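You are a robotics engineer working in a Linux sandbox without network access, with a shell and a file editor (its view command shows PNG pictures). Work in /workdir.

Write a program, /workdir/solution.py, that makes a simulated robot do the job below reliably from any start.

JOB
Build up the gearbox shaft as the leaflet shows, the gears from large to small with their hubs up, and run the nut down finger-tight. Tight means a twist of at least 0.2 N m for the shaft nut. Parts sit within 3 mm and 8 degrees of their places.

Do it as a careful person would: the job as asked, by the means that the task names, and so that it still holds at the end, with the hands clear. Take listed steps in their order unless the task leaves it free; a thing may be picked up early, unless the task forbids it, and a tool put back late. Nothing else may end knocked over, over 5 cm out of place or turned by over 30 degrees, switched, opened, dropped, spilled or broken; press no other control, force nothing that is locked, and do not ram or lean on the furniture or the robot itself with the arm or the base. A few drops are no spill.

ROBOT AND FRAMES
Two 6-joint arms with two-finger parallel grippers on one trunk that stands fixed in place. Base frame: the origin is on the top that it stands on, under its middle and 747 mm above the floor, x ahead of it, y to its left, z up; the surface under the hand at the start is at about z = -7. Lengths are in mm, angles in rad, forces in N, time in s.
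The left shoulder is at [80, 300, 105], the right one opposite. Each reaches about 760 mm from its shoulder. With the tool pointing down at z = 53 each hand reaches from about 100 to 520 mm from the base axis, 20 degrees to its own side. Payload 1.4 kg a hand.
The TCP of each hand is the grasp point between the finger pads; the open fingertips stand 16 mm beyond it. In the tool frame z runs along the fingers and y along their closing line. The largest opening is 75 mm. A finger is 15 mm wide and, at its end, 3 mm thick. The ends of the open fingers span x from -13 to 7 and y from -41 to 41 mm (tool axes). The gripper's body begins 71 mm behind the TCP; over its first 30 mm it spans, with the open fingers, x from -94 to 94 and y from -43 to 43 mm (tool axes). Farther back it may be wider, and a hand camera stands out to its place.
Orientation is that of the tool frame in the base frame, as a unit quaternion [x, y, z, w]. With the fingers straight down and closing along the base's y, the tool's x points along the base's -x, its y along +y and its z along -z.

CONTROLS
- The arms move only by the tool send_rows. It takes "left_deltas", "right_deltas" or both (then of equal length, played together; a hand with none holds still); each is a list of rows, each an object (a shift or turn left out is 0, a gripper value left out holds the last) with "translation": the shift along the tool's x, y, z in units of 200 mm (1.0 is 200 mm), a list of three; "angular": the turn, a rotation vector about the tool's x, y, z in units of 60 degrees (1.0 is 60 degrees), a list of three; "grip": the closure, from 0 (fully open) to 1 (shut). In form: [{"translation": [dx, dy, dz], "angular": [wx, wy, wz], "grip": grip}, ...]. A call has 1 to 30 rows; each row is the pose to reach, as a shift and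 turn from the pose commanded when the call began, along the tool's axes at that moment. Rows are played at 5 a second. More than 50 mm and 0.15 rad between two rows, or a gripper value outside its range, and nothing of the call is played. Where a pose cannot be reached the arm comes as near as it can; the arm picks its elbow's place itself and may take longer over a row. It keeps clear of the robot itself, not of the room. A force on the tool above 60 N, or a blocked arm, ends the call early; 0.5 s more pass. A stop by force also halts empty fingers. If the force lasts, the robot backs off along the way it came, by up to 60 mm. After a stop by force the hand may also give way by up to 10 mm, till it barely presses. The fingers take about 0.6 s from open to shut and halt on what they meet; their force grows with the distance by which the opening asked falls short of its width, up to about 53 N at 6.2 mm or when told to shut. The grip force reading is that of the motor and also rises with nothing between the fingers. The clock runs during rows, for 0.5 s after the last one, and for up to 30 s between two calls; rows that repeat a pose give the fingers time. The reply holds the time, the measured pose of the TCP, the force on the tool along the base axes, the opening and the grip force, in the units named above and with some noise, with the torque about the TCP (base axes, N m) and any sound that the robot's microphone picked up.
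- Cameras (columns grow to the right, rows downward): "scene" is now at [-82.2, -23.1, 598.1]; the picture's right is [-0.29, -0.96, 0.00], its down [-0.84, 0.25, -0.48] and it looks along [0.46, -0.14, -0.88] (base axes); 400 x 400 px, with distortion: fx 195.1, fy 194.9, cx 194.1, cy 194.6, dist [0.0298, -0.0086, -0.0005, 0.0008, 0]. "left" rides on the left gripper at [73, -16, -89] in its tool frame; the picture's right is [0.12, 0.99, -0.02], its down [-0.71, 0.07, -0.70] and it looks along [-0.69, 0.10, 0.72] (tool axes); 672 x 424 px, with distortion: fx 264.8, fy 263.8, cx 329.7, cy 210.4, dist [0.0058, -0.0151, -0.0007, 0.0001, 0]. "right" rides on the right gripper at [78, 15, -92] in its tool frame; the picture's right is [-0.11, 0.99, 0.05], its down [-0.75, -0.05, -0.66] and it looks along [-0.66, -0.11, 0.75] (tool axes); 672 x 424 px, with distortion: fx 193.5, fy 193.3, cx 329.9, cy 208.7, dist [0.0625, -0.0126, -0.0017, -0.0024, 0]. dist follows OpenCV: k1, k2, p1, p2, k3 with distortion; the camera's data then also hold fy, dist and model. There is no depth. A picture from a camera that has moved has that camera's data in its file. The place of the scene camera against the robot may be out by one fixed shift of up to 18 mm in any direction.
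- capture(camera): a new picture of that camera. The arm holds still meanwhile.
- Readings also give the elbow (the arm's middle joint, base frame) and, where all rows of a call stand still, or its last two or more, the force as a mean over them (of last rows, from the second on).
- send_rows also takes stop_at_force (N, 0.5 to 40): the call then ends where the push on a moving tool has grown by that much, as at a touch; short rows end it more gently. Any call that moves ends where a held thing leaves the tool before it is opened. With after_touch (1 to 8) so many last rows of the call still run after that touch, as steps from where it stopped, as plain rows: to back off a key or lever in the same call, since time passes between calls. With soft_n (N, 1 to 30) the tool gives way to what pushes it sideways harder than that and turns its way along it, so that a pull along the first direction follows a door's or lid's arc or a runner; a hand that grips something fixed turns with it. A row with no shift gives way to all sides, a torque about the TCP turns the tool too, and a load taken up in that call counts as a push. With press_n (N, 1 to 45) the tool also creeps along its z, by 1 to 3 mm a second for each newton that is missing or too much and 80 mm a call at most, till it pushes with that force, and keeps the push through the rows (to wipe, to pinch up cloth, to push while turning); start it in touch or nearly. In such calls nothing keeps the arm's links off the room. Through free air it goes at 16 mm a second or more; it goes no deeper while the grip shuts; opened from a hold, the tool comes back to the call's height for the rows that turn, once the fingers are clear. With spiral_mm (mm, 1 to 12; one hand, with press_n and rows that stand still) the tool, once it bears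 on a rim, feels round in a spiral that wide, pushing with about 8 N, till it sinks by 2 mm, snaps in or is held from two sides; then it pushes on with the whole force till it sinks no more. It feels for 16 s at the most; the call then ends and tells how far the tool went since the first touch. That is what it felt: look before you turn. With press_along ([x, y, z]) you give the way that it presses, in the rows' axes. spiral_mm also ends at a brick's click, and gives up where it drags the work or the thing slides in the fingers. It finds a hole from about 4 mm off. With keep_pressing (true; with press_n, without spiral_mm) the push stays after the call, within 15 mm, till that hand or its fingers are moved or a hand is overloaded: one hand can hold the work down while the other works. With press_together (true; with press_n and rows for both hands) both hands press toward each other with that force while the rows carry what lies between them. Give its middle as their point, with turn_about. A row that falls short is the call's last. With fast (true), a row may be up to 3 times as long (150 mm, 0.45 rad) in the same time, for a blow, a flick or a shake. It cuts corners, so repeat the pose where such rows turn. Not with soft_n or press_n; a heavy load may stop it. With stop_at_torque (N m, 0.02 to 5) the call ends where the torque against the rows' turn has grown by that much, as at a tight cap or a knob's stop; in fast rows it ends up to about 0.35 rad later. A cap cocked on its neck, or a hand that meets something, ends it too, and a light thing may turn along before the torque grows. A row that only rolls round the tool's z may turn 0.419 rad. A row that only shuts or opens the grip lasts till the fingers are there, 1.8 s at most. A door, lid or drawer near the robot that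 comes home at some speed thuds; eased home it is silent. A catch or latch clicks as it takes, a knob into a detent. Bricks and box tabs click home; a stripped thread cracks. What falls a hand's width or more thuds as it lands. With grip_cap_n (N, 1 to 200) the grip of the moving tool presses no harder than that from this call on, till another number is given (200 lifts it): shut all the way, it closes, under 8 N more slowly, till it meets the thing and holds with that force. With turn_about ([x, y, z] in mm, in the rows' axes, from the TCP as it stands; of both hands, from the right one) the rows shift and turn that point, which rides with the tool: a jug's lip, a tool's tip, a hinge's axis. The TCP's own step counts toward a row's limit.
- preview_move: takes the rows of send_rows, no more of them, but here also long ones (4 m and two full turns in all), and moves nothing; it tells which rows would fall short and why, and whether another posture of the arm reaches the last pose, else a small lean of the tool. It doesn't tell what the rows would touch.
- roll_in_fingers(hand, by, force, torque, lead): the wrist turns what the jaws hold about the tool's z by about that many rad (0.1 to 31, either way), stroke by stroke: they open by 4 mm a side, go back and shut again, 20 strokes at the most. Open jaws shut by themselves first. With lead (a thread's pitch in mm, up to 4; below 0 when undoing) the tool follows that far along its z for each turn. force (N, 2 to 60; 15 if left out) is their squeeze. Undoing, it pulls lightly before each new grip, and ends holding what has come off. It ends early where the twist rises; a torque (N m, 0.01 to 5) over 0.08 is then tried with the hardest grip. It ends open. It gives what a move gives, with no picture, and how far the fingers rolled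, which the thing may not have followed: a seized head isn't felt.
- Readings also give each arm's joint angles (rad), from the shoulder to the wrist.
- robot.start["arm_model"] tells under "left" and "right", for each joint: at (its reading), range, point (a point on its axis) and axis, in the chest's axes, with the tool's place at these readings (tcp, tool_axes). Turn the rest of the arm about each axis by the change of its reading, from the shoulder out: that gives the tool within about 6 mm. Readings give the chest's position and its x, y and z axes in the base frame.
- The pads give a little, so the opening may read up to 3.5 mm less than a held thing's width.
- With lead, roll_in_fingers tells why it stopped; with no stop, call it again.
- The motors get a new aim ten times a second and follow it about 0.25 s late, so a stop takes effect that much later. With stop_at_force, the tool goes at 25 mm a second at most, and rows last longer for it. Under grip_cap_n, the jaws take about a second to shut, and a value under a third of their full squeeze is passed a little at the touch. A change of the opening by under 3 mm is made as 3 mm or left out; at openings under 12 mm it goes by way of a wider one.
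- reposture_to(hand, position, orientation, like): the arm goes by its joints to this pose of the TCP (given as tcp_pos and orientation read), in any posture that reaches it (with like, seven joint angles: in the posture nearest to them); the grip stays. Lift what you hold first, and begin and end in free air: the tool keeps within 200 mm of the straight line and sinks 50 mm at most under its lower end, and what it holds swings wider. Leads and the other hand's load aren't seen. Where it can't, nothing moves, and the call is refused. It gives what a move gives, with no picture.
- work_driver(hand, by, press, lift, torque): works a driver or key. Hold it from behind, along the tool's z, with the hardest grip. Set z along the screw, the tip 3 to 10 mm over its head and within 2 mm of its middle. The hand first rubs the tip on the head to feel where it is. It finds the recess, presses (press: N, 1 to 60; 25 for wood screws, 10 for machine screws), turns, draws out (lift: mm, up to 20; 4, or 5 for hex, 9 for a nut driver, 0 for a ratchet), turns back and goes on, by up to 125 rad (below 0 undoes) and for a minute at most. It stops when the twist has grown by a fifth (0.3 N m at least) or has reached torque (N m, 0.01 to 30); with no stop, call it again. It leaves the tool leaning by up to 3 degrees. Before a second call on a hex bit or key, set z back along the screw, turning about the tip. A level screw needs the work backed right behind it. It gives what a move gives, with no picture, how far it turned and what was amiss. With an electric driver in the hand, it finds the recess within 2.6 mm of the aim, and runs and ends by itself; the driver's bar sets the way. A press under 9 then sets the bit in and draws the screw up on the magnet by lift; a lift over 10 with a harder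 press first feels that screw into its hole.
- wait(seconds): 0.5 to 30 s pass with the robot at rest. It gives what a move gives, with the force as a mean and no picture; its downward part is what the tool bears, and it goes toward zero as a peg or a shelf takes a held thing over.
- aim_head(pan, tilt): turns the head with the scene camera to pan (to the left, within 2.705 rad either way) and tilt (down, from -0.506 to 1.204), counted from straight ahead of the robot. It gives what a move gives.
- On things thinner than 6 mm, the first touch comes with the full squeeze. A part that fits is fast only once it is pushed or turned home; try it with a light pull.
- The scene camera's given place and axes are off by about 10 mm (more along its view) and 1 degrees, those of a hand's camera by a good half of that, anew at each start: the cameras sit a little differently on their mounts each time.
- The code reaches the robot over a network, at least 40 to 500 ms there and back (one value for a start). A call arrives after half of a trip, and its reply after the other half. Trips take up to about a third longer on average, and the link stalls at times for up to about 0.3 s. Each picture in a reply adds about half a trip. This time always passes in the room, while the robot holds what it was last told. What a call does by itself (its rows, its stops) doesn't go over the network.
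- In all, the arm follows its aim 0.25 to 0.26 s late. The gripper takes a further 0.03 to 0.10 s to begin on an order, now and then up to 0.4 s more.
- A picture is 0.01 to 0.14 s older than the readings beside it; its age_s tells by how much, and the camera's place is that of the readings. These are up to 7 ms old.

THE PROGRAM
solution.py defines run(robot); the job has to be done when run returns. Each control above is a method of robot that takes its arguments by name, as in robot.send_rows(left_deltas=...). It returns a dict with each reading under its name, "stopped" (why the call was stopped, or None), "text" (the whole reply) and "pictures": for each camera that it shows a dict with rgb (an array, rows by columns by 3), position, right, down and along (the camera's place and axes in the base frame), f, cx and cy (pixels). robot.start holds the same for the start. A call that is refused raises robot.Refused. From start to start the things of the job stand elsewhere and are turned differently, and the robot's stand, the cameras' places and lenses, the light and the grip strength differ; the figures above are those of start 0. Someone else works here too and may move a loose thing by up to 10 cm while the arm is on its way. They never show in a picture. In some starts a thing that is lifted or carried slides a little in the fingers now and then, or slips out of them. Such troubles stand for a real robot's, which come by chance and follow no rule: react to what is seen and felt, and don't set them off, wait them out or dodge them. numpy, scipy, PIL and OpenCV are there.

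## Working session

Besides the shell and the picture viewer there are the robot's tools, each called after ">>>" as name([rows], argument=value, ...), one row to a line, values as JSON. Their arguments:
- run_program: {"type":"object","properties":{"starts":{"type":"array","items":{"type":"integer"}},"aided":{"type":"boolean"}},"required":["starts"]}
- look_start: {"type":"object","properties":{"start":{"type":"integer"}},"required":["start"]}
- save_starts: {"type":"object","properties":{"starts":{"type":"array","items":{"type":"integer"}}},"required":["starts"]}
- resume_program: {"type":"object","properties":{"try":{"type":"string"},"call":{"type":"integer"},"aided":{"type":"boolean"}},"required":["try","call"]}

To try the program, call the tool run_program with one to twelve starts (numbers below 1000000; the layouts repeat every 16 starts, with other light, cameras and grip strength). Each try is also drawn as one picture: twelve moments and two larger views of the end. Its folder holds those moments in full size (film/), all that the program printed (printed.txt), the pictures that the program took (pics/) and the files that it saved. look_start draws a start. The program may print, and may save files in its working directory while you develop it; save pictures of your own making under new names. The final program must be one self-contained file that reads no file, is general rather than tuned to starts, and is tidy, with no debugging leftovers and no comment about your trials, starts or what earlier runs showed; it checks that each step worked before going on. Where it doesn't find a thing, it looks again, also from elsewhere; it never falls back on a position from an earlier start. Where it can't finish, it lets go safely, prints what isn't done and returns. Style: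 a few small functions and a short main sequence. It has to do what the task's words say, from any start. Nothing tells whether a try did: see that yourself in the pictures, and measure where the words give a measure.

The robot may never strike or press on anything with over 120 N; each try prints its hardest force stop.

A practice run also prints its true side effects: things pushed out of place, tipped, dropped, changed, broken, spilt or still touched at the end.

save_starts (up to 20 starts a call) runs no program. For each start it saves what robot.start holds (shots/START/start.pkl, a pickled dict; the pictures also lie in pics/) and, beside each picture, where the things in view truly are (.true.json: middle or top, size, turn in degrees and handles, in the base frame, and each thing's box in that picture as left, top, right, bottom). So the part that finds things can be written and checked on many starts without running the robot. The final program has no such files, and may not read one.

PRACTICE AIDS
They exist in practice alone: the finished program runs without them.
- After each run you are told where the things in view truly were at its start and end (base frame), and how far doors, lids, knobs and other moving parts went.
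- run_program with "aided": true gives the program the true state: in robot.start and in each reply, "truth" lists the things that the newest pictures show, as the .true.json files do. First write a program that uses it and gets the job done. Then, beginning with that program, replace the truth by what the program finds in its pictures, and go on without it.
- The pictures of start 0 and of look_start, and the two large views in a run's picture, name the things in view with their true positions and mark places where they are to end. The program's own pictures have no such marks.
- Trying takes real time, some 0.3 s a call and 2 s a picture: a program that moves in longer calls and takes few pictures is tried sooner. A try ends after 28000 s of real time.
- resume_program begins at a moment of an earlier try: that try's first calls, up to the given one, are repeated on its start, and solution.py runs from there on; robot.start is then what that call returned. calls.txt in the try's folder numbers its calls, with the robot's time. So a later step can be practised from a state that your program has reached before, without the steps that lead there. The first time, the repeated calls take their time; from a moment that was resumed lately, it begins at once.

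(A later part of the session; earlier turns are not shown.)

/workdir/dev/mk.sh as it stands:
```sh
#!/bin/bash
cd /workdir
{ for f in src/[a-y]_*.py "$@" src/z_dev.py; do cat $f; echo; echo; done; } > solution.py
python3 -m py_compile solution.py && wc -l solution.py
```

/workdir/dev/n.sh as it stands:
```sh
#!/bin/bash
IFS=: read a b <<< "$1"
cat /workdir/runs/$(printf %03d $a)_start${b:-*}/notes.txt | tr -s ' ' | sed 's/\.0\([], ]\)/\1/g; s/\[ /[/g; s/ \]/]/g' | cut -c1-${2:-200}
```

>>> run_program(starts=[64,65,66,67,68,69,70,71,72,73,74,75], aided=false)

```text
start 64: the program ran to its end; ended at 2162 s after 979 calls; force stops 0; side effects: none; picture: runs/031_start64/film.png
truly, at the start (base frame, mm): large ball bearing middle [126.0, 138.0, -1.0], turned 115.0 degrees; large gear middle [375.0, 89.0, 2.0], turned -166.0 degrees; medium splined gear middle [391.0, -120.0, 2.0], turned -146.0 degrees; brass selector sleeve middle [229.0, -1.0, 0.0], turned 173.0 degrees; medium plain gear middle [146.0, -69.0, 2.0], turned 102.0 degrees; black spacer middle [191.0, -231.0, -1.0], turned -112.0 degrees; small ball bearing middle [391.0, -298.0, -2.0], turned -81.0 degrees; shaft washer middle [272.0, -234.0, 5.0], turned -82.0 degrees; shaft nut middle [309.0, 170.0, -2.0], turned -173.0 degrees; toothed steel plate middle [391.0, 291.0, 13.0], turned -87.0 degrees; clutch spring middle [352.0, 414.0, 18.0], turned -87.0 degrees; toothed steel plate middle [252.0, 300.0, 13.0], turned -87.0 degrees; clutch spring middle [302.0, 411.0, 18.0], turned -87.0 degrees; brass thrust button middle [401.0, 441.0, 7.0], turned -87.0 degrees; knurled spring nut middle [249.0, 398.0, 14.0], turned -94.0 degrees; clutch spring middle [375.0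, 478.0, 18.0], turned -38.0 degrees
truly, at the end (base frame, mm): large gear middle [269.0, -130.0, 44.0], turned 150.0 degrees; medium splined gear middle [268.0, -130.0, 63.0], turned -147.0 degrees; brass selector sleeve middle [269.0, -130.0, 80.0], turned 155.0 degrees; medium plain gear middle [268.0, -130.0, 97.0], turned 72.0 degrees; small gear middle [269.0, -129.0, 116.0], turned -86.0 degrees; black spacer middle [269.0, -130.0, 133.0], turned -17.0 degrees; small ball bearing middle [268.0, -130.0, 145.0], turned 10.0 degrees; shaft washer middle [269.0, -130.0, 153.0], turned -54.0 degrees; shaft nut middle [269.0, -130.0, 160.0], turned 150.0 degrees; toothed steel plate middle [391.0, 291.0, 13.0], turned -87.0 degrees; clutch spring middle [352.0, 414.0, 18.0], turned -87.0 degrees; clutch spring middle [302.0, 411.0, 18.0], turned -87.0 degrees; toothed steel plate middle [252.0, 300.0, 13.0], turned -87.0 degrees; brass thrust button middle [401.0, 441.0, 7.0], turned -87.0 degrees; clutch spring middle [375.0, 478.0, 18.0], turned -38.0 degrees; knurled spring nut middle [249.0, 398.0, 14.0], turned -94.0 degrees
Trying again: the right arm stopped: stopped in row 6 (right hand): the held thing left the tool; the commanded pose is now the measured one.
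Trying again: the right arm stopped: stopped in row 8 (right hand): the held thing left the tool; the commanded pose is now the measured one.

start 65: the program ran to its end; ended at 2012 s after 855 calls; force stops 0; side effects: none; picture: runs/031_start65/film.png
truly, at the start (base frame, mm): large ball bearing middle [459.0, -2.0, -3.0], turned 106.0 degrees; large gear middle [408.0, 155.0, 0.0], turned 153.0 degrees; medium splined gear middle [385.0, -195.0, 0.0], turned 35.0 degrees; brass selector sleeve middle [228.0, -215.0, -2.0], turned -53.0 degrees; medium plain gear middle [279.0, 228.0, 0.0], turned -1.0 degrees; small gear middle [126.0, 81.0, 0.0], turned -132.0 degrees; black spacer middle [380.0, -56.0, -3.0], turned 118.0 degrees; small ball bearing middle [471.0, -102.0, -4.0], turned -47.0 degrees; shaft washer middle [281.0, -67.0, 2.0], turned -95.0 degrees; shaft nut middle [281.0, -153.0, -5.0], turned 68.0 degrees; toothed steel plate middle [436.0, 447.0, 10.0], turned -91.0 degrees; toothed steel plate middle [280.0, 445.0, 10.0], turned -75.0 degrees; clutch spring middle [408.0, 571.0, 17.0], turned -91.0 degrees; clutch spring middle [356.0, 572.0, 17.0], turned -91.0 degrees; knurled spring nut middle [298.0, 568.0, 12.0], turned -77.0 degrees; brass thrust button middle [461.0, 596.0, 5.0], turned -91.0 degrees
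truly, at the end (base frame, mm): large gear middle [285.0, 36.0, 44.0], turned 116.0 degrees; medium splined gear middle [285.0, 36.0, 63.0], turned 89.0 degrees; brass selector sleeve middle [285.0, 36.0, 81.0], turned -32.0 degrees; medium plain gear middle [285.0, 36.0, 99.0], turned -9.0 degrees; small gear middle [285.0, 36.0, 119.0], turned -93.0 degrees; black spacer middle [285.0, 36.0, 136.0], turned 171.0 degrees; small ball bearing middle [285.0, 36.0, 149.0], turned 17.0 degrees; shaft washer middle [286.0, 36.0, 157.0], turned 4.0 degrees; shaft nut middle [285.0, 36.0, 164.0], turned 92.0 degrees; toothed steel plate middle [436.0, 447.0, 10.0], turned -91.0 degrees; toothed steel plate middle [280.0, 445.0, 10.0], turned -75.0 degrees; clutch spring middle [408.0, 571.0, 17.0], turned -91.0 degrees; clutch spring middle [356.0, 572.0, 17.0], turned -91.0 degrees; knurled spring nut middle [298.0, 568.0, 12.0], turned -77.0 degrees; gear stack leaflet middle [614.0, 31.0, 133.0], turned -91.0 degrees; brass thrust button middle [461.0, 596.0, 5.0], turned -91.0 degrees
Trying again: the brass sleeve is no longer where it was.
Trying again: the nut does not go over the shaft.

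start 66: the program ran to its end; ended at 1896 s after 1093 calls; force stops 0; side effects: none; picture: runs/031_start66/film.png
truly, at the start (base frame, mm): large ball bearing middle [117.0, -35.0, 5.0], turned -84.0 degrees; large gear middle [432.0, 218.0, 8.0], turned -47.0 degrees; medium splined gear middle [219.0, -21.0, 8.0], turned -143.0 degrees; brass selector sleeve middle [361.0, 57.0, 6.0], turned -5.0 degrees; medium plain gear middle [276.0, 192.0, 8.0], turned -69.0 degrees; small gear middle [408.0, -137.0, 8.0], turned 125.0 degrees; black spacer middle [214.0, -206.0, 5.0], turned 64.0 degrees; small ball bearing middle [371.0, -285.0, 4.0], turned 76.0 degrees; shaft washer middle [275.0, -96.0, 18.0], turned -90.0 degrees; toothed steel plate middle [410.0, 423.0, 18.0], turned -74.0 degrees; toothed steel plate middle [293.0, 422.0, 18.0], turned -90.0 degrees; clutch spring middle [408.0, 530.0, 24.0], turned -83.0 degrees; knurled spring nut middle [307.0, 533.0, 19.0], turned -104.0 degrees; clutch spring middle [362.0, 560.0, 24.0], turned -93.0 degrees; brass thrust button middle [459.0, 572.0, 12.0], turned -90.0 degrees; clutch spring middle [393.0, 593.0, 24.0], turned -91.0 degrees
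truly, at the end (base frame, mm): large gear middle [300.0, 8.0, 49.0], turned -85.0 degrees; medium splined gear middle [300.0, 8.0, 68.0], turned -150.0 degrees; medium plain gear middle [299.0, 9.0, 102.0], turned -93.0 degrees; small gear middle [300.0, 9.0, 121.0], turned 151.0 degrees; black spacer middle [299.0, 9.0, 137.0], turned 114.0 degrees; small ball bearing middle [299.0, 9.0, 149.0], turned 125.0 degrees; shaft washer middle [299.0, 9.0, 157.0], turned -82.0 degrees; shaft nut middle [537.0, -169.0, 7.0], turned -74.0 degrees; toothed steel plate middle [410.0, 423.0, 18.0], turned -74.0 degrees; toothed steel plate middle [293.0, 422.0, 18.0], turned -90.0 degrees; knurled spring nut middle [305.0, 589.0, 19.0], turned -99.0 degrees; clutch spring middle [356.0, 611.0, 24.0], turned -83.0 degrees; gear stack leaflet middle [632.0, 23.0, 125.0], turned -89.0 degrees
Trying again: the left arm stopped: stopped in row 7 (left hand): the held thing left the tool; the commanded pose is now the measured one.
Trying again: the fingers do not find the nut on the shaft.
Trying again: the fingers do not find the nut on the shaft.
Trying again: the fingers do not find the nut on the shaft.
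Trying again: the fingers do not find the nut on the shaft.
Trying again: the fingers do not find the nut on the shaft.
Trying again: the fingers do not find the nut on the shaft.
Trying again: the fingers do not find the nut on the shaft.
Trying again: the fingers do not find the nut on the shaft.
Trying again: the fingers do not find the nut on the shaft.
Trying again: the fingers do not find the nut on the shaft.
Trying again: the fingers do not find the nut on the shaft.
Trying again: the fingers do not find the nut on the shaft.
Stopped: the nut could not be mounted. Not done: nut

start 67: the program ran to its end; ended at 1757 s after 968 calls; force stops 0; side effects: none; picture: runs/031_start67/film.png
truly, at the start (base frame, mm): large ball bearing middle [239.0, 40.0, -3.0], turned -86.0 degrees; large gear middle [415.0, -333.0, 0.0], turned -131.0 degrees; medium splined gear middle [343.0, 106.0, 0.0], turned -121.0 degrees; brass selector sleeve middle [129.0, 146.0, -2.0], turned -127.0 degrees; medium plain gear middle [390.0, -62.0, 0.0], turned 7.0 degrees; small gear middle [306.0, 241.0, 0.0], turned -35.0 degrees; black spacer middle [178.0, -200.0, -3.0], turned 0.0 degrees; small ball bearing middle [175.0, -85.0, -4.0], turned -110.0 degrees; shaft washer middle [261.0, -147.0, 10.0], turned -86.0 degrees; shaft nut middle [88.0, -173.0, -4.0], turned 26.0 degrees; toothed steel plate middle [392.0, 382.0, 10.0], turned -86.0 degrees; toothed steel plate middle [243.0, 371.0, 10.0], turned -86.0 degrees; clutch spring middle [393.0, 488.0, 17.0], turned -43.0 degrees; clutch spring middle [298.0, 481.0, 17.0], turned -53.0 degrees; brass thrust button middle [402.0, 533.0, 5.0], turned -86.0 degrees; knurled spring nut middle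 [245.0, 482.0, 12.0], turned -70.0 degrees
truly, at the end (base frame, mm): large gear middle [278.0, -40.0, 43.0], turned -80.0 degrees; medium splined gear middle [278.0, -40.0, 63.0], turned -146.0 degrees; brass selector sleeve middle [278.0, -40.0, 80.0], turned -145.0 degrees; medium plain gear middle [278.0, -40.0, 98.0], turned 0.0 degrees; small gear middle [278.0, -40.0, 117.0], turned -142.0 degrees; black spacer middle [278.0, -40.0, 134.0], turned 51.0 degrees; small ball bearing middle [278.0, -40.0, 146.0], turned -110.0 degrees; shaft washer middle [278.0, -40.0, 154.0], turned -64.0 degrees; shaft nut middle [278.0, -40.0, 162.0], turned 136.0 degrees; toothed steel plate middle [392.0, 382.0, 10.0], turned -86.0 degrees; toothed steel plate middle [243.0, 371.0, 10.0], turned -86.0 degrees; clutch spring middle [393.0, 488.0, 17.0], turned -43.0 degrees; clutch spring middle [298.0, 481.0, 17.0], turned -53.0 degrees; knurled spring nut middle [245.0, 482.0, 12.0], turned -70.0 degrees; brass thrust button middle [402.0, 533.0, 5.0], turned -86.0 degrees; clutch spring middle [330.0, 548.0, 17.0], turned -102.0 degrees
Trying again: the small gear is no longer where it was.
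Trying again: the left arm stopped: out of reach.

start 68: the program ran to its end; ended at 1774 s after 913 calls; force stops 0; side effects: none; picture: runs/031_start68/film.png
truly, at the start (base frame, mm): large ball bearing middle [369.0, 35.0, 1.0], turned 173.0 degrees; large gear middle [376.0, 279.0, 4.0], turned 92.0 degrees; medium splined gear middle [293.0, -228.0, 4.0], turned -37.0 degrees; brass selector sleeve middle [119.0, -13.0, 2.0], turned -173.0 degrees; medium plain gear middle [321.0, 150.0, 4.0], turned -159.0 degrees; small gear middle [164.0, 276.0, 4.0], turned 67.0 degrees; black spacer middle [216.0, 149.0, 1.0], turned -153.0 degrees; small ball bearing middle [385.0, -120.0, 1.0], turned 43.0 degrees; shaft washer middle [294.0, -108.0, 7.0], turned -94.0 degrees; shaft nut middle [388.0, -25.0, 0.0], turned -17.0 degrees; toothed steel plate middle [377.0, 419.0, 15.0], turned -86.0 degrees; toothed steel plate middle [227.0, 408.0, 15.0], turned -86.0 degrees; clutch spring middle [355.0, 526.0, 20.0], turned -34.0 degrees; brass thrust button middle [383.0, 569.0, 9.0], turned -86.0 degrees; knurled spring nut middle [243.0, 539.0, 16.0], turned -95.0 degrees; gear stack leaflet middle [551.0, -19.0, 121.0], turned -90.0 degrees
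truly, at the end (base frame, mm): large gear middle [262.0, -4.0, 46.0], turned 54.0 degrees; medium splined gear middle [262.0, -4.0, 65.0], turned -28.0 degrees; medium plain gear middle [262.0, -3.0, 99.0], turned 175.0 degrees; small gear middle [262.0, -4.0, 118.0], turned -22.0 degrees; black spacer middle [262.0, -4.0, 134.0], turned -167.0 degrees; small ball bearing middle [261.0, -4.0, 146.0], turned 70.0 degrees; shaft washer middle [261.0, -4.0, 154.0], turned -78.0 degrees; shaft nut middle [262.0, -4.0, 161.0], turned -50.0 degrees; toothed steel plate middle [377.0, 419.0, 15.0], turned -86.0 degrees; toothed steel plate middle [227.0, 408.0, 15.0], turned -86.0 degrees; clutch spring middle [355.0, 526.0, 20.0], turned -34.0 degrees; clutch spring middle [286.0, 538.0, 20.0], turned -86.0 degrees; gear stack leaflet middle [551.0, -19.0, 121.0], turned -90.0 degrees; brass thrust button middle [383.0, 569.0, 9.0], turned -86.0 degrees; clutch spring middle [334.0, 606.0, 20.0], turned -94.0 degrees

start 69: the program ran to its end; ended at 693 s after 331 calls; force stops 0; side effects: none; picture: runs/031_start69/film.png
truly, at the start (base frame, mm): large ball bearing middle [342.0, 259.0, -2.0], turned -61.0 degrees; large gear middle [338.0, 108.0, 1.0], turned -94.0 degrees; medium splined gear middle [269.0, -261.0, 1.0], turned 131.0 degrees; brass selector sleeve middle [444.0, -26.0, -1.0], turned -35.0 degrees; medium plain gear middle [203.0, 227.0, 1.0], turned 169.0 degrees; small gear middle [151.0, -150.0, 1.0], turned -18.0 degrees; black spacer middle [161.0, 64.0, -2.0], turned 165.0 degrees; small ball bearing middle [250.0, 19.0, 5.0], turned 92.0 degrees; shaft washer middle [259.0, -105.0, 11.0], turned -92.0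 degrees; shaft nut middle [347.0, -55.0, -4.0], turned 112.0 degrees; toothed steel plate middle [449.0, 406.0, 11.0], turned -92.0 degrees; toothed steel plate middle [299.0, 412.0, 11.0], turned -92.0 degrees; gear stack leaflet middle [577.0, -140.0, 115.0], turned -91.0 degrees; knurled spring nut middle [321.0, 517.0, 12.0], turned -89.0 degrees; clutch spring middle [422.0, 532.0, 17.0], turned -92.0 degrees; clutch spring middle [377.0, 545.0, 17.0], turned -104.0 degrees
truly, at the end (base frame, mm): large ball bearing middle [342.0, 259.0, -2.0], turned -61.0 degrees; large gear middle [338.0, 108.0, 1.0], turned -94.0 degrees; medium splined gear middle [269.0, -261.0, 1.0], turned 131.0 degrees; brass selector sleeve middle [444.0, -26.0, -1.0], turned -35.0 degrees; medium plain gear middle [203.0, 227.0, 1.0], turned 169.0 degrees; small gear middle [146.0, -230.0, 1.0], turned -17.0 degrees; black spacer middle [161.0, 64.0, -2.0], turned 165.0 degrees; small ball bearing middle [250.0, 19.0, 5.0], turned 92.0 degrees; shaft washer middle [259.0, -105.0, 11.0], turned -92.0 degrees; shaft nut middle [347.0, -55.0, -4.0], turned 112.0 degrees; toothed steel plate middle [449.0, 406.0, 11.0], turned -92.0 degrees; toothed steel plate middle [299.0, 412.0, 11.0], turned -92.0 degrees; gear stack leaflet middle [577.0, -140.0, 115.0], turned -91.0 degrees; knurled spring nut middle [321.0, 517.0, 12.0], turned -89.0 degrees; clutch spring middle [422.0, 532.0, 17.0], turned -92.0 degrees; clutch spring middle [377.0, 545.0, 17.0], turned -104.0 degrees
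Stopped: the shaft is not in sight. Not done: large bearing, large gear, medium splined gear, brass sleeve, medium plain gear, small gear, black spacer, small bearing, washer, nut

start 70: the program ran to its end; ended at 2235 s after 1188 calls; force stops 0; side effects: none; picture: runs/031_start70/film.png
truly, at the start (base frame, mm): large ball bearing middle [288.0, 170.0, 3.0], turned 23.0 degrees; large gear middle [403.0, 176.0, 6.0], turned 130.0 degrees; medium splined gear middle [440.0, -181.0, 6.0], turned -52.0 degrees; brass selector sleeve middle [137.0, 242.0, 4.0], turned 177.0 degrees; medium plain gear middle [412.0, -47.0, 6.0], turned 16.0 degrees; small gear middle [105.0, 126.0, 6.0], turned 139.0 degrees; black spacer middle [390.0, 19.0, 3.0], turned -136.0 degrees; small ball bearing middle [184.0, -67.0, 2.0], turned -86.0 degrees; shaft washer middle [254.0, -142.0, 17.0], turned -86.0 degrees; shaft nut middle [350.0, -319.0, 2.0], turned 144.0 degrees; toothed steel plate middle [388.0, 386.0, 17.0], turned -86.0 degrees; toothed steel plate middle [269.0, 376.0, 17.0], turned -84.0 degrees; clutch spring middle [295.0, 486.0, 22.0], turned -89.0 degrees; brass thrust button middle [395.0, 537.0, 11.0], turned -86.0 degrees; clutch spring middle [321.0, 536.0, 22.0], turned -92.0 degrees; clutch spring middle [334.0, 574.0, 22.0], turned -86.0 degrees
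truly, at the end (base frame, mm): large gear middle [272.0, -36.0, 48.0], turned 82.0 degrees; medium splined gear middle [272.0, -36.0, 67.0], turned -28.0 degrees; medium plain gear middle [272.0, -35.0, 100.0], turned 16.0 degrees; small gear middle [272.0, -36.0, 119.0], turned 92.0 degrees; black spacer middle [272.0, -36.0, 135.0], turned -118.0 degrees; small ball bearing middle [272.0, -36.0, 148.0], turned -56.0 degrees; shaft nut middle [272.0, -36.0, 162.0], turned -116.0 degrees; toothed steel plate middle [388.0, 386.0, 17.0], turned -86.0 degrees; toothed steel plate middle [269.0, 376.0, 17.0], turned -84.0 degrees; clutch spring middle [295.0, 486.0, 22.0], turned -89.0 degrees; knurled spring nut middle [247.0, 487.0, 17.0], turned -96.0 degrees; brass thrust button middle [395.0, 537.0, 11.0], turned -86.0 degrees; clutch spring middle [321.0, 536.0, 22.0], turned -92.0 degrees; knurled spring nut middle [191.0, 486.0, 17.0], turned -95.0 degrees; knurled spring nut middle [254.0, 537.0, 17.0], turned -73.0 degrees; clutch spring middle [334.0, 574.0, 22.0], turned -86.0 degrees
Trying again: the left arm stopped: stopped in row 6 (left hand): the held thing left the tool; the commanded pose is now the measured one.
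Trying again: the black spacer is no longer where it was.

start 71: the program ran to its end; ended at 1948 s after 930 calls; force stops 0; side effects: none; picture: runs/031_start71/film.png
truly, at the start (base frame, mm): large ball bearing middle [424.0, -181.0, -2.0], turned 107.0 degrees; large gear middle [435.0, 145.0, 1.0], turned 76.0 degrees; medium splined gear middle [397.0, -66.0, 1.0], turned 14.0 degrees; brass selector sleeve middle [73.0, -98.0, -1.0], turned -18.0 degrees; medium plain gear middle [214.0, 123.0, 1.0], turned -7.0 degrees; small gear middle [242.0, -326.0, 1.0], turned 170.0 degrees; black spacer middle [289.0, -258.0, -2.0], turned 149.0 degrees; small ball bearing middle [218.0, 20.0, -3.0], turned -11.0 degrees; shaft washer middle [251.0, -194.0, 11.0], turned -89.0 degrees; shaft nut middle [336.0, 41.0, -3.0], turned -173.0 degrees; toothed steel plate middle [380.0, 322.0, 11.0], turned -124.0 degrees; toothed steel plate middle [266.0, 324.0, 11.0], turned -89.0 degrees; clutch spring middle [344.0, 429.0, 18.0], turned -76.0 degrees; knurled spring nut middle [291.0, 435.0, 13.0], turned -98.0 degrees; clutch spring middle [367.0, 471.0, 18.0], turned -68.0 degrees; brass thrust button middle [436.0, 476.0, 6.0], turned -89.0 degrees
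truly, at the end (base frame, mm): large gear middle [275.0, -89.0, 44.0], turned 36.0 degrees; medium splined gear middle [275.0, -89.0, 64.0], turned -29.0 degrees; medium plain gear middle [275.0, -88.0, 99.0], turned -48.0 degrees; small gear middle [275.0, -89.0, 119.0], turned -148.0 degrees; black spacer middle [275.0, -88.0, 136.0], turned 133.0 degrees; small ball bearing middle [275.0, -89.0, 149.0], turned -40.0 degrees; shaft washer middle [275.0, -88.0, 156.0], turned -65.0 degrees; shaft nut middle [275.0, -89.0, 164.0], turned 36.0 degrees; toothed steel plate middle [380.0, 322.0, 11.0], turned -124.0 degrees; clutch spring middle [344.0, 429.0, 18.0], turned -76.0 degrees; toothed steel plate middle [266.0, 324.0, 11.0], turned -89.0 degrees; clutch spring middle [367.0, 471.0, 18.0], turned -68.0 degrees; knurled spring nut middle [291.0, 435.0, 13.0], turned -98.0 degrees; brass thrust button middle [436.0, 476.0, 6.0], turned -89.0 degrees; clutch spring middle [376.0, 513.0, 18.0], turned -82.0 degrees; knurled spring nut middle [252.0, 460.0, 13.0], turned -99.0 degrees

start 72: the program ran to its end; ended at 1749 s after 1127 calls; force stops 0; side effects: none; picture: runs/031_start72/film.png
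truly, at the start (base frame, mm): large ball bearing middle [129.0, -50.0, 4.0], turned -137.0 degrees; large gear middle [363.0, 231.0, 7.0], turned 46.0 degrees; medium splined gear middle [385.0, -199.0, 7.0], turned 80.0 degrees; brass selector sleeve middle [276.0, 132.0, 5.0], turned 13.0 degrees; medium plain gear middle [157.0, 44.0, 7.0], turned 66.0 degrees; small gear middle [438.0, 23.0, 7.0], turned 84.0 degrees; black spacer middle [430.0, 95.0, 4.0], turned 120.0 degrees; small ball bearing middle [272.0, -184.0, 3.0], turned -161.0 degrees; shaft washer middle [268.0, -89.0, 18.0], turned -92.0 degrees; shaft nut middle [145.0, -188.0, 3.0], turned -110.0 degrees; toothed steel plate middle [459.0, 421.0, 18.0], turned -92.0 degrees; toothed steel plate middle [309.0, 427.0, 18.0], turned -92.0 degrees; clutch spring middle [448.0, 532.0, 23.0], turned -90.0 degrees; clutch spring middle [382.0, 550.0, 23.0], turned -92.0 degrees; knurled spring nut middle [337.0, 544.0, 18.0], turned -88.0 degrees; knurled spring nut middle [264.0, 539.0, 18.0], turned -89.0 degrees
truly, at the end (base frame, mm): large gear middle [297.0, 15.0, 49.0], turned 2.0 degrees; medium splined gear middle [297.0, 15.0, 68.0], turned 86.0 degrees; medium plain gear middle [297.0, 15.0, 102.0], turned 94.0 degrees; small gear middle [297.0, 15.0, 121.0], turned 85.0 degrees; black spacer middle [297.0, 14.0, 137.0], turned 89.0 degrees; small ball bearing middle [297.0, 14.0, 149.0], turned -176.0 degrees; shaft washer middle [297.0, 15.0, 157.0], turned -61.0 degrees; shaft nut middle [297.0, 15.0, 164.0], turned -151.0 degrees; toothed steel plate middle [459.0, 421.0, 18.0], turned -92.0 degrees; toothed steel plate middle [309.0, 427.0, 18.0], turned -92.0 degrees; knurled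 spring nut middle [337.0, 544.0, 18.0], turned -88.0 degrees; knurled spring nut middle [264.0, 539.0, 18.0], turned -89.0 degrees; knurled spring nut middle [297.0, 575.0, 18.0], turned -83.0 degrees; knurled spring nut middle [339.0, 593.0, 18.0], turned -92.0 degrees; clutch spring middle [383.0, 611.0, 23.0], turned -105.0 degrees; gear stack leaflet middle [628.0, 16.0, 140.0], turned -91.0 degrees
Trying again: the large gear is no longer where it was.
Trying again: the right arm stopped: stopped in row 5 (right hand): the held thing left the tool; the commanded pose is now the measured one.
Trying again: the washer sits askew in the fingers.
Trying again: no free way for the left arm.
Trying again: no free way for the left arm.
Trying again: no free way for the left arm.
Trying again: no free way for the left arm.

start 73: the program ran to its end; ended at 1829 s after 882 calls; force stops 0; side effects: none; picture: runs/031_start73/film.png
truly, at the start (base frame, mm): large ball bearing middle [370.0, 102.0, 1.0], turned 30.0 degrees; large gear middle [385.0, 289.0, 4.0], turned 157.0 degrees; medium splined gear middle [387.0, -169.0, 4.0], turned -93.0 degrees; brass selector sleeve middle [50.0, 144.0, 2.0], turned -100.0 degrees; medium plain gear middle [274.0, 196.0, 4.0], turned -85.0 degrees; small gear middle [131.0, 24.0, 4.0], turned 94.0 degrees; black spacer middle [441.0, -58.0, 1.0], turned 112.0 degrees; small ball bearing middle [395.0, -271.0, 0.0], turned 40.0 degrees; shaft washer middle [254.0, -68.0, 14.0], turned -89.0 degrees; toothed steel plate middle [414.0, 453.0, 14.0], turned -89.0 degrees; toothed steel plate middle [264.0, 450.0, 14.0], turned -89.0 degrees; clutch spring middle [379.0, 577.0, 20.0], turned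 -89.0 degrees; brass thrust button middle [429.0, 603.0, 8.0], turned -89.0 degrees; gear stack leaflet middle [604.0, 25.0, 123.0], turned -90.0 degrees
truly, at the end (base frame, mm): large gear middle [276.0, 37.0, 46.0], turned 111.0 degrees; medium splined gear middle [276.0, 37.0, 65.0], turned -91.0 degrees; medium plain gear middle [277.0, 37.0, 99.0], turned -110.0 degrees; small gear middle [276.0, 37.0, 118.0], turned 88.0 degrees; black spacer middle [276.0, 37.0, 135.0], turned 168.0 degrees; small ball bearing middle [276.0, 37.0, 147.0], turned 93.0 degrees; shaft washer middle [277.0, 37.0, 155.0], turned -77.0 degrees; shaft nut middle [277.0, 37.0, 162.0], turned -69.0 degrees; toothed steel plate middle [414.0, 453.0, 14.0], turned -89.0 degrees; toothed steel plate middle [264.0, 450.0, 14.0], turned -89.0 degrees; gear stack leaflet middle [604.0, 25.0, 123.0], turned -90.0 degrees

start 74: the program ran to its end; ended at 1643 s after 886 calls; force stops 0; side effects: none; picture: runs/031_start74/film.png
truly, at the start (base frame, mm): large ball bearing middle [194.0, 5.0, -2.0], turned 158.0 degrees; large gear middle [423.0, -44.0, 1.0], turned -2.0 degrees; medium splined gear middle [407.0, 225.0, 1.0], turned 74.0 degrees; brass selector sleeve middle [102.0, 130.0, -1.0], turned -70.0 degrees; medium plain gear middle [223.0, -246.0, 1.0], turned 68.0 degrees; small gear middle [364.0, -159.0, 1.0], turned -110.0 degrees; black spacer middle [450.0, 129.0, -2.0], turned 59.0 degrees; small ball bearing middle [421.0, 61.0, -3.0], turned -30.0 degrees; shaft washer middle [257.0, -72.0, 11.0], turned -93.0 degrees; shaft nut middle [323.0, 187.0, -4.0], turned -14.0 degrees; toothed steel plate middle [452.0, 438.0,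 11.0], turned -93.0 degrees; toothed steel plate middle [302.0, 445.0, 11.0], turned -93.0 degrees; clutch spring middle [490.0, 545.0, 16.0], turned -94.0 degrees; clutch spring middle [376.0, 567.0, 16.0], turned -93.0 degrees; knurled spring nut middle [328.0, 569.0, 12.0], turned -93.0 degrees; knurled spring nut middle [279.0, 572.0, 12.0], turned -93.0 degrees
truly, at the end (base frame, mm): large gear middle [288.0, 32.0, 42.0], turned 22.0 degrees; medium splined gear middle [288.0, 32.0, 60.0], turned 29.0 degrees; brass selector sleeve middle [287.0, 32.0, 77.0], turned -89.0 degrees; medium plain gear middle [287.0, 32.0, 94.0], turned 137.0 degrees; small gear middle [288.0, 33.0, 113.0], turned -92.0 degrees; black spacer middle [287.0, 32.0, 129.0], turned 33.0 degrees; small ball bearing middle [287.0, 32.0, 141.0], turned -66.0 degrees; shaft washer middle [287.0, 33.0, 148.0], turned -80.0 degrees; shaft nut middle [287.0, 32.0, 155.0], turned 22.0 degrees; toothed steel plate middle [452.0, 438.0, 11.0], turned -93.0 degrees; toothed steel plate middle [302.0, 445.0, 11.0], turned -93.0 degrees; clutch spring middle [490.0, 545.0, 16.0], turned -94.0 degrees; clutch spring middle [376.0, 567.0, 16.0], turned -93.0 degrees; knurled spring nut middle [328.0, 569.0, 12.0], turned -93.0 degrees; knurled spring nut middle [279.0, 572.0, 12.0], turned -93.0 degrees; clutch spring middle [405.0, 602.0, 16.0], turned -131.0 degrees
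Trying again: the medium splined gear is no longer where it was.

start 75: the program ran to its end; ended at 2149 s after 975 calls; force stops 0; side effects: none; picture: runs/031_start75/film.png
truly, at the start (base frame, mm): large ball bearing middle [432.0, -116.0, 3.0], turned 0.0 degrees; large gear middle [270.0, 116.0, 5.0], turned -106.0 degrees; medium splined gear middle [155.0, 70.0, 5.0], turned -89.0 degrees; brass selector sleeve middle [183.0, -9.0, 3.0], turned 78.0 degrees; medium plain gear middle [460.0, 1.0, 5.0], turned -35.0 degrees; small gear middle [105.0, -149.0, 5.0], turned 145.0 degrees; black spacer middle [454.0, 99.0, 3.0], turned -8.0 degrees; small ball bearing middle [429.0, -275.0, 2.0], turned 0.0 degrees; shaft washer middle [260.0, -184.0, 16.0], turned -94.0 degrees; shaft nut middle [158.0, -230.0, 1.0], turned 38.0 degrees; toothed steel plate middle [465.0, 322.0, 16.0], turned -94.0 degrees; toothed steel plate middle [315.0, 332.0, 16.0], turned -94.0 degrees; clutch spring middle [432.0, 438.0, 22.0], turned -73.0 degrees; knurled spring nut middle [344.0, 439.0, 17.0], turned -83.0 degrees; clutch spring middle [390.0, 472.0, 22.0], turned -106.0 degrees; knurled spring nut middle [301.0, 443.0, 17.0], turned -110.0 degrees
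truly, at the end (base frame, mm): large gear middle [292.0, -81.0, 47.0], turned -113.0 degrees; medium splined gear middle [292.0, -80.0, 66.0], turned -154.0 degrees; brass selector sleeve middle [292.0, -81.0, 84.0], turned 26.0 degrees; medium plain gear middle [292.0, -81.0, 101.0], turned -12.0 degrees; small gear middle [292.0, -81.0, 120.0], turned 151.0 degrees; black spacer middle [292.0, -80.0, 136.0], turned -69.0 degrees; small ball bearing middle [292.0, -80.0, 148.0], turned 39.0 degrees; shaft washer middle [292.0, -80.0, 156.0], turned -70.0 degrees; shaft nut middle [292.0, -81.0, 163.0], turned 57.0 degrees; toothed steel plate middle [465.0, 322.0, 16.0], turned -94.0 degrees; toothed steel plate middle [315.0, 332.0, 16.0], turned -94.0 degrees; clutch spring middle [432.0, 438.0, 22.0], turned -73.0 degrees; knurled spring nut middle [344.0, 439.0, 17.0], turned -83.0 degrees; clutch spring middle [390.0, 472.0, 22.0], turned -106.0 degrees; knurled spring nut middle [301.0, 443.0, 17.0], turned -110.0 degrees; knurled spring nut middle [335.0, 486.0, 17.0], turned -142.0 degrees
Trying again: the right arm stopped: stopped in row 4 (right hand): the held thing left the tool; the commanded pose is now the measured one.
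```

```bash
cd /workdir; dev/n.sh 31:69 330; echo; dev/n.sh 31:66 170 | sed -n '/===== washer/,$p' | head -48
```

```text
[96] calib 2821 2.31 -4.73
[96] calib 3646 1.64 -5.87
[96] calib 2647 0.6 -6.93
[96] calib 2632 0.6 -7.6
[114] shaft [(array([257.5 , -97.5 , 165.07, 0. , 0. , 0.]), 0.07610828588201624), (array([248.75, 22.5 , 155.73, 0. , 0. , 0.]), 0.12085345297493484)] [248.75 22.5 155.73 0. 0. 0.] 0.11 [4, 4]
[203] calib 6499 1.81 -5.52
[203] calib 7471 1.59 -6.08
[203] calib 5295 0.71 -7.28
[203] calib 5114 0.74 -7.52
[222] shaft [(array([255. , -103.75, 135.72, 0. , 0. , 0.]), 0.11585880666751736), (array([247.5 , 22.5 , 141.79, 0. , 0. , 0.]), 0.09995309116378316)] [255. -103.75 135.72 0. 0. 0.] 0.09 [4, 4]
[312] calib 9985 1.72 -6.17
[312] calib 11576 1.56 -6.24
[312] calib 8237 0.71 -7.26
[312] calib 8039 0.71 -7.37
[330] shaft [(array([253.75, -105. , 149.88, 0. , 0. , 0.]), 0.09202028459969486), (array([247.5 , 22.5 , 163.43, 0. , 0. , 0.]), 0.11486590085090184)] [247.5 22.5 163.43 0. 0. 0.] 0.11 [4, 4]
[331] cpu 260.82 views 152

[531] ===== washer
[533] hover 110 right 26 0 7.68 [-0.24 -0.2] 0 0.52 
[536] shut [0.38 -0.66 -4.75] [0.44 -0.72 -4.69] -1.64 
[537] sight 111 [0.97 0.11 -0.14] 0.55 -1.64 
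[537] correct 0.67
[542] sight 112 [1.99 -0.11 -0.66] 0.42 -1.64 
[542] correct 0.29
[543] ready [-0.23 0.2 6.19] 
[545] feel 14 2.5 [0.24 0.35 -12.57] 
[552] seat [113, 114] [(-0.8, 0.31), (0, 0.3)] 
[552] ===== nut
[570] hover 115 left 32 10.59 11.54 [0.57 -0.77] -12.62 0.42 
[573] shut [-1.49 1.77 -0.45] [0.92 -2.47 -0.45] -0.93 
[574] sight 116 [1.25 0.56 -0.49] 0.45 -0.93 
[574] correct 0.01
[578] sight 117 [2.87 0.18 -0.43] 0.55 -0.93 
[578] correct 0.69
[580] ready [-0.06 0.9 5.71] 
[581] feel 7 2.5 [0.74 -2.32 1.67] 
[582] feel 8.5 4 [2.86 -3.32 1.72] 
[584] ready [2.81 -0.12 7.51] 
[586] feel 7 2.5 [4.32 -2.98 1.77] 
[587] feel 8.5 4 [4.83 -4.31 1.61] 
[589] ready [-4.42 0.88 6.92] 
[591] feel 7 2.5 [2.19 -2.65 1.52] 
[592] feel 8.5 4 [6.52 -3.86 1.48] 
[593] ready [1.9 4.63 6.5] 
[595] feel 7 2.5 [2.44 -2.74 1.73] 
[596] feel 8.5 4 [3.31 -6.7 1.71] 
[598] ready [-2.02 -2.74 5.97] 
[600] feel 7 2.5 [4.92 -2.03 1.59] 
[601] feel 8.5 4 [5.72 -2.47 1.71] 
[602] ready [4.38 -3.08 6.5] 
[604] feel 7 2.5 [3.37 -4.27 -1.96] 
[605] feel 8.5 4 [2.95 -4.56 -7.2] 
[611] stroke 0 [0.06 0.09 0.07 0.1 0.08 0.09] [6.71 -7.85 -6.15] 17.1 
[615] missed 10.5 [0.3 -0.49 1.81]
[621] missed 10.5 [0.79 -0.66 -0.44]
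[626] missed 10.5 [-0.01 -0.51 3.73]
[628] TROUBLE the fingers do not find the nut on the shaft 
[635] seat [118, 119] [(1.7, 0.18), (12.1, 0.14)] 
[670] search nut 130 16 
[739] search nut 900 32 
[840] search nut 900 48 
[846] seat [216, 217] [(2.2, 0.2), (5.3, 0.16)] 
[854] missed 10.5 [-0.2 0.53 0.1]
[858] missed 10.5 [-0.14 0.27 0.97]
[865] missed 10.5 [-0.53 0.09 5.15]
```

```bash
cd /workdir && dev/n.sh 31:70 170 | sed -n '/===== washer/,$p' | grep -v stroke| head -30; grep -h "\] shaft" runs/03[01]_*/notes.txt runs/02[6-9]_*/notes.txt | tr -s ' ' | sed -E 's/array\(\[[^]]*\]\)//g; s/(0\.[0-9]{2})[0-9]+/\1/g; s/\[[^]]*0\. 0\. 0\. *\]//' | sed 's/shaft//; s/[(),]//g' | tr -s ' ' | tr '\n' ';'
```

```text
[730] ===== washer
[732] hover 201 right 20 -10 8.08 [-0.9 -0.37] 0 0.45 
[735] shut [-0.68 -0.05 -5.21] [-0.53 0.01 -5.25] -1.48 
[736] sight 202 [2.16 0.18 -0.73] 0.45 -1.48 
[736] correct 0.97
[740] sight 203 [2.25 -0.01 -1.2] 0.39 -1.48 
[740] correct 0.18
[742] ready [-0.41 -0.22 5.96] 
[744] feel 14 2.5 [1.04 -1.03 -13.23] 
[751] seat [204, 205] [(-0, 0.26), (0.6, 0.26)] 
[751] ===== nut
[753] hover 206 right 20 -8.35 43.13 [-0.01 -0.42] 4.75 0.4 
[756] shut [-0.8 0.33 -0.56] [0.2 1.5 -0.61] -0.72 
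[757] sight 207 [3.74 0.17 -0.82] 0.41 -0.72 
[757] correct 2.47
[761] sight 208 [1.9 -0.1 -1.] 0.42 -0.72 
[761] correct 0.22
[763] ready [-0.16 0.82 5.28] 
[764] feel 7 2.5 [1.03 -0.13 -3.37] 
[1180] tight 41 [0.12 0.1 0.16 0.14 0.42 0.67] 0.09 0.15 
[1187] seat [209, 210] [(-0.4, 0.26), (0.4, 0.26)] 
[1188] cpu 185.38 views 211
[117] [ 0.14 0.38] 0.37 [4 4];[117] [ 0.12 0.23 0.13] 0.27 [4 4];[115] [ 0.06 0.27] 0.26 [4 4];[154] [ 0.11 0.29] 0.28 [3 4];[118] [ 0.10 0.29] 0.29 [4 4];[120] [ 0.04 0.25] 0.28 [4 4];[113] [ 0.09 0.34] 0.34 [3 4];[117] [ 0.06 0.28] 0.25 [4 4];[119] [ 0.09 0.25] 0.26 [4 4];[118] [ 0.08 0.33] 0.33 [4 4];[118] [ 0.12 0.37] 0.35 [4 4];[114] [ 0.07 0.12] 0.11 [4 4];[222] [ 0.11 0.09] 0.09 [4 4];[330] [ 0.09 0.11] 0.11 [4 4];[120] [ 0.10 0.26] 0.25 [4 4];[119] [ 0.08 0.33] 0.31 [4 4];[117] [ 0.08 0.28] 0.27 [4 4];[118] [ 0.06 0.42] 0.35 [4 4];[118] [ 0.15 0.34] 0.32 [4 4];[117] [ 0.07 0.29] 0.3 [4 4];[115] [ 0.06 0.26] 0.27 [3 4];[120] [ 0.12 0.34] 0.33 [4 4];[118] [ 0.10 0.35] 0.35 [4 4];[118] [ 0.11 0.28] 0.27 [4 4];[121] [ 0.10 0.28] 0.33 [4 4];[118] [ 0.09 0.25] 0.31 [4 4];[118] [ 0.13 0.32] 0.31 [4 4];[117] [ 0.18 0.31] 0.32 [4 4];[117] [ 0.12 0.30] 0.3 [4 4];[117] [ 0.10 0.31] 0.3 [4 4];[118] [ 0.14 0.36] 0.31 [4 4];[113] [ 0.11 0.34] 0.33 [4 4];[116] [ 0.13 0.32] 0.34 [4 4];[115] [ 0.19 0.24] 0.34 [4 4];[118] [ 0.13 0.29] 0.29 [4 4];[118] [ 0.10 0.34] 0.35 [4 4];[119] [ 0.08 0.34] 0.32 [4 4];[117] [ 0.08 0.34] 0.31 [4 4];[118] [ 0.12 0.38] 0.35 [4 4];[120] [ 0.14 0.34] 0.32 [4 4];[117] [ 0.07 0.32] 0.31 [4 4];[119] [ 0.03 0.26] 0.24 [4 4];[112] [ 0.05 0.23] 0.26 [4 4];[116] [ 0.11 0.34] 0.29 [4 4];[118] [ 0.07 0.34] 0.32 [4 4];[118] [ 0.14 0.31] 0.3 [4 4];
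```

```bash
cd /workdir && echo 'RESUME=("031_start66",552)' > dev/x_res.py && dev/mk.sh dev/x_res.py; dev/n.sh 31:66 200 | grep -E "tips|calib|located nut"; dev/n.sh 31:66 200 | grep -E "hover|ready|feel 14" | head -30 | cut -c1-60 | paste - - - ; dev/n.sh 31:65 170 | sed -n '/===== nut/,$p' | grep -v stroke| head -50 | cut -c1-70 | paste - - -
```

```text
1479 solution.py
[101] calib 3618 1.71 -0.43
[101] calib 4455 1.2 -0.18
[101] calib 5080 0.57 -0.47
[101] calib 5001 0.56 -0.8
[119] tips [array([306.58, 3.95, 174.42]), array([306.39, 3.98, 174.61])] 1.01
[119] located nut 0.93 [231.19 55.86 -1.07] -0.27 0 0.46 
[199] hover 52 left 20 0 12.12 [0.12 -0.96] 0 0.58 	[266] hover 70 right 20 0 19.25 [-0.11 0.3] 0 0.53 	[276] ready [-0.51 1.05 6.22] 
[278] feel 14 2.5 [-1.72 2.33 -13.53] 	[292] hover 75 left 20 0 11.64 [-0.31 0.61] 0 0.48 	[305] ready [-0.16 0.61 7.37] 
[307] feel 14 2.5 [-0.41 -0.52 -12.87] 	[359] hover 80 right 32 0 11.97 [-0.21 -0.59] 0 0.38 	[371] ready [0.37 0.1 7.63] 
[373] feel 14 2.5 [1.4 -1.31 -15.1] 	[387] hover 85 left 26 -100 10.73 [0.04 0.71] 0 0.45 	[397] ready [-0.14 -0.2 7.15] 
[399] feel 14 2.5 [-1.51 0.8 -13.14] 	[414] hover 90 left 20 0 40.61 [-0.83 -0.02] 0 0.44 	[427] ready [-0.72 0.8 6.11] 
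[429] feel 14 2.5 [0.45 -1.4 -12.13] 	[443] hover 95 right 26 0 12.82 [-0.89 0.01] 0 0.43 	[457] ready [-1.82 0.31 7.47] 
[459] feel 14 2.5 [1.16 -2.45 -14.95] 	[481] hover 100 right 20 -30 22.28 [-0.52 0.12] 0 0.37 	[492] ready [0.41 -1.23 6.14] 
[494] feel 14 2.5 [0.02 0.57 -14.17] 	[506] hover 105 right 20 0 44.4 [-0.32 0.26] 0 0.46 	[519] ready [-1.25 -0.44 9.17] 
[521] feel 14 2.5 [1.26 1.87 -13.52] 	[533] hover 110 right 26 0 7.68 [-0.24 -0.2] 0 0.52 	[543] ready [-0.23 0.2 6.19] 
[545] feel 14 2.5 [0.24 0.35 -12.57] 	[570] hover 115 left 32 10.59 11.54 [0.57 -0.77] -12.62 0.42	[580] ready [-0.06 0.9 5.71] 
[449] ===== nut	[453] hover 105 right 26 3.6 27.77 [-0.15 -0.19] 2.88 0.54 	[456] shut [-1.07 -0.97 0.66] [-0.74 -0.03 0.88] -0.99 
[457] sight 106 [2.43 -0.36 -0.47] 0.6 -0.99 	[457] correct 1.55	[463] sight 107 [1.31 0.11 -0.67] 0.57 -0.99 
[463] correct 0.04	[464] ready [-0.11 -1.19 7.37] 	[466] feel 7 2.5 [0.98 -0.29 -0.63] 
[467] feel 8.5 4 [1.55 2.51 -0.35] 	[471] ready [0.98 4.5 8.11] 	[473] feel 7 2.5 [1.61 2.73 -0.55] 
[474] feel 8.5 4 [2.12 3.81 -0.7] 	[475] ready [-1.04 -1.73 7.94] 	[477] feel 7 2.5 [1.11 2.12 -0.86] 
[478] feel 8.5 4 [1.73 2.17 -0.87] 	[479] ready [-3.04 0.32 7.99] 	[481] feel 7 2.5 [1.18 2.17 -0.84] 
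[482] feel 8.5 4 [0.93 2.28 -0.78] 	[483] ready [1.48 1.3 6.95] 	[485] feel 7 2.5 [1.31 2.5 -0.89] 
[486] feel 8.5 4 [1.87 2.55 -0.85] 	[487] ready [0.8 5.84 8.54] 	[489] feel 7 2.5 [0.15 2.14 -0.75] 
[490] feel 8.5 4 [1.34 4.13 -0.41] 	[494] ready [-1.42 -5.4 6.61] 	[496] feel 7 2.5 [-0.04 0.15 -0.68] 
[497] feel 8.5 4 [1.76 1.87 -0.84] 	[497] TROUBLE the nut does not go over the shaft 	[524] hover 108 right 32 -0.09 27.25 [-0.46 -1.83] 1.17 0.51 
[527] shut [-2.81 -0.54 0.74] [1.92 2.21 0.57] -1.09 	[528] sight 109 [3.41 0.1 0.95] 0.57 -1.09 	[528] correct 5.82
[534] sight 110 [2.24 0.24 -0.79] 0.58 -1.09 	[534] correct 0.14	[535] ready [-1.09 0.65 6.68] 
[537] feel 7 2.5 [-0.78 -0.83 -4.55] 	[847] tight 30 [0.08 0.07 0.07 0.22 0.43 0.69] 0.09 0.15 	[854] seat [111, 112] [(-1.7, 0.33), (-0.8, 0.33)] 
[855] cpu 112.51 views 113		
```

```bash
cd /workdir && cat dev/v.py dev/c.py
```

```text
# usage: v.py run cols scale k k k
exec(open('/workdir/dev/off.py').read())
room,arms,views,log=load(sys.argv[1])
s=float(sys.argv[3])
grid_img([label(cv2.resize(views[int(k)].rgb[::-1,::-1],None,fx=s,fy=s,interpolation=cv2.INTER_AREA if s<1 else cv2.INTER_CUBIC),k) for k in sys.argv[4:]],int(sys.argv[2]))
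# usage: c.py run cols half size x,y,z k k k : crops about a point
exec(open('/workdir/dev/off.py').read())
room,arms,views,log=load(sys.argv[1])
c=np.array(eval(sys.argv[5]),float) if sys.argv[5]!='tcp' else None
grid_img([label(crop(views[int(k)],c if c is not None else views[int(k)].tcp+views[int(k)].tool[:,2]*20,float(sys.argv[3]),int(sys.argv[4])),k) for k in sys.argv[6:]],int(sys.argv[2]))
```

>>> resume_program(try="runs/031_start66", call=552, aided=true)

```text
start 66: the program ran to its end; ended at 2620 s after 917 calls; force stops 0; side effects: none; picture: runs/032_start66/film.png
truly, at the start (base frame, mm): large ball bearing middle [117.0, -35.0, 5.0], turned -84.0 degrees; large gear middle [432.0, 218.0, 8.0], turned -47.0 degrees; medium splined gear middle [219.0, -21.0, 8.0], turned -143.0 degrees; brass selector sleeve middle [361.0, 57.0, 6.0], turned -5.0 degrees; medium plain gear middle [276.0, 192.0, 8.0], turned -69.0 degrees; small gear middle [408.0, -137.0, 8.0], turned 125.0 degrees; black spacer middle [214.0, -206.0, 5.0], turned 64.0 degrees; small ball bearing middle [371.0, -285.0, 4.0], turned 76.0 degrees; shaft washer middle [275.0, -96.0, 18.0], turned -90.0 degrees; toothed steel plate middle [410.0, 423.0, 18.0], turned -74.0 degrees; toothed steel plate middle [293.0, 422.0, 18.0], turned -90.0 degrees; clutch spring middle [408.0, 530.0, 24.0], turned -83.0 degrees; knurled spring nut middle [307.0, 533.0, 19.0], turned -104.0 degrees; clutch spring middle [362.0, 560.0, 24.0], turned -93.0 degrees; brass thrust button middle [459.0, 572.0, 12.0], turned -90.0 degrees; clutch spring middle [393.0, 593.0, 24.0], turned -91.0 degrees
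truly, at the end (base frame, mm): large gear middle [300.0, 8.0, 49.0], turned -85.0 degrees; medium splined gear middle [300.0, 8.0, 68.0], turned -150.0 degrees; medium plain gear middle [299.0, 9.0, 102.0], turned -93.0 degrees; small gear middle [300.0, 9.0, 121.0], turned 151.0 degrees; black spacer middle [300.0, 9.0, 137.0], turned 115.0 degrees; small ball bearing middle [300.0, 9.0, 149.0], turned 128.0 degrees; shaft washer middle [299.0, 9.0, 157.0], turned -89.0 degrees; shaft nut middle [198.0, -1.0, 7.0], turned -180.0 degrees; toothed steel plate middle [410.0, 423.0, 18.0], turned -74.0 degrees; toothed steel plate middle [293.0, 422.0, 18.0], turned -90.0 degrees; knurled spring nut middle [305.0, 589.0, 19.0], turned -99.0 degrees; clutch spring middle [356.0, 611.0, 24.0], turned -83.0 degrees; gear stack leaflet middle [632.0, 23.0, 125.0], turned -89.0 degrees
Trying again: the fingers do not find the nut on the shaft.
Trying again: the fingers do not find the nut on the shaft.
Trying again: the fingers do not find the nut on the shaft.
Trying again: the fingers do not find the nut on the shaft.
Trying again: the fingers do not find the nut on the shaft.
Trying again: the fingers do not find the nut on the shaft.
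Trying again: the fingers do not find the nut on the shaft.
Trying again: the fingers do not find the nut on the shaft.
Stopped: the nut is not in sight. Not done: nut
```

```bash
cd /workdir && dev/n.sh 32:66 130 | head -34
```

```text
[0] resumed True /workdir/runs/032_start66
[2] ===== nut
[20] hover 0 left 32 10.59 11.54 [0.37 -0.71] -8.87 0.41 T[223, 59, 3] y158 t0
[25] shut [1.93 -0.74 -0.43] [2.86 -2.51 -0.26] -0.93 T[224, 59, 3] y158 t0
[26] sight 1 [-0.45 0.54 -0.87] 0.43 -0.93 T[224, 59, 3] y158 t0
[26] correct -2.63
[30] sight 2 [1.76 0.37 -0.01] 0.53 -0.93 T[304, 8, 193] y-169 t1
[30] correct 0.69
[31] ready [-0.48 -0.55 5.85] T[303, 7, 183] y-169 t1
[32] feel 7 2.5 [1.85 -2.37 1.52] T[305, 5, 179] y-169 t2
[33] feel 8.5 4 [4.18 -4.03 1.38] T[307, 3, 179] y-169 t2
[35] ready [2.53 -0.96 6.79] T[306, 7, 185] y-169 t0
[37] feel 7 2.5 [1.84 -4.1 1.8] T[308, 3, 179] y-169 t1
[38] feel 8.5 4 [4.26 -5.4 1.33] T[310, 1, 179] y-169 t2
[39] ready [-0.69 2.39 5.46] T[303, 10, 183] y-169 t1
[40] feel 7 2.5 [0.33 -2.55 1.58] T[301, 6, 179] y-169 t0
[41] feel 8.5 4 [2.16 -6.07 1.56] T[303, 2, 179] y-169 t1
[43] ready [1.85 3.14 6.85] T[305, 11, 184] y-169 t1
[45] feel 7 2.5 [1.4 -3.2 1.48] T[306, 7, 179] y-169 t1
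[46] feel 8.5 4 [2.3 -5.31 1.41] T[307, 5, 179] y-169 t1
[48] ready [-3.27 -3.29 6.09] T[300, 4, 184] y-169 t1
[50] feel 7 2.5 [5.07 -2.7 1.73] T[307, 2, 179] y-169 t1
[51] feel 8.5 4 [7.72 -3.97 1.35] T[310, 1, 179] y-169 t2
[52] ready [4.88 -3.19 6.58] T[308, 4, 185] y-169 t1
[54] feel 7 2.5 [2.8 -3.33 1.46] T[312, 2, 179] y-169 t1
[55] feel 8.5 4 [2.78 -5.44 -2.93] T[311, 0, 175] y-169 t1
[61] stroke 0 [0.09 0.1 0.06 0.08 0.06 0.06] [-0.17 -10.21 -3.46] 17.1 T[299, -6, 175] y130 t2
[65] missed 9.9 [-0.04 -0.34 1.34]
[71] missed 10.5 [0.49 -0.75 -0.39]
[75] missed 0 [-0.49 -0.09 4.34]
[77] TROUBLE the fingers do not find the nut on the shaft T[198, -1, 7] y-180 t90
[115] search nut 130 16 T[198, -1, 7] y-180 t90
[183] search nut 900 32 T[198, -1, 7] y-180 t90
[285] search nut 900 48 T[198, -1, 7] y-180 t90
```

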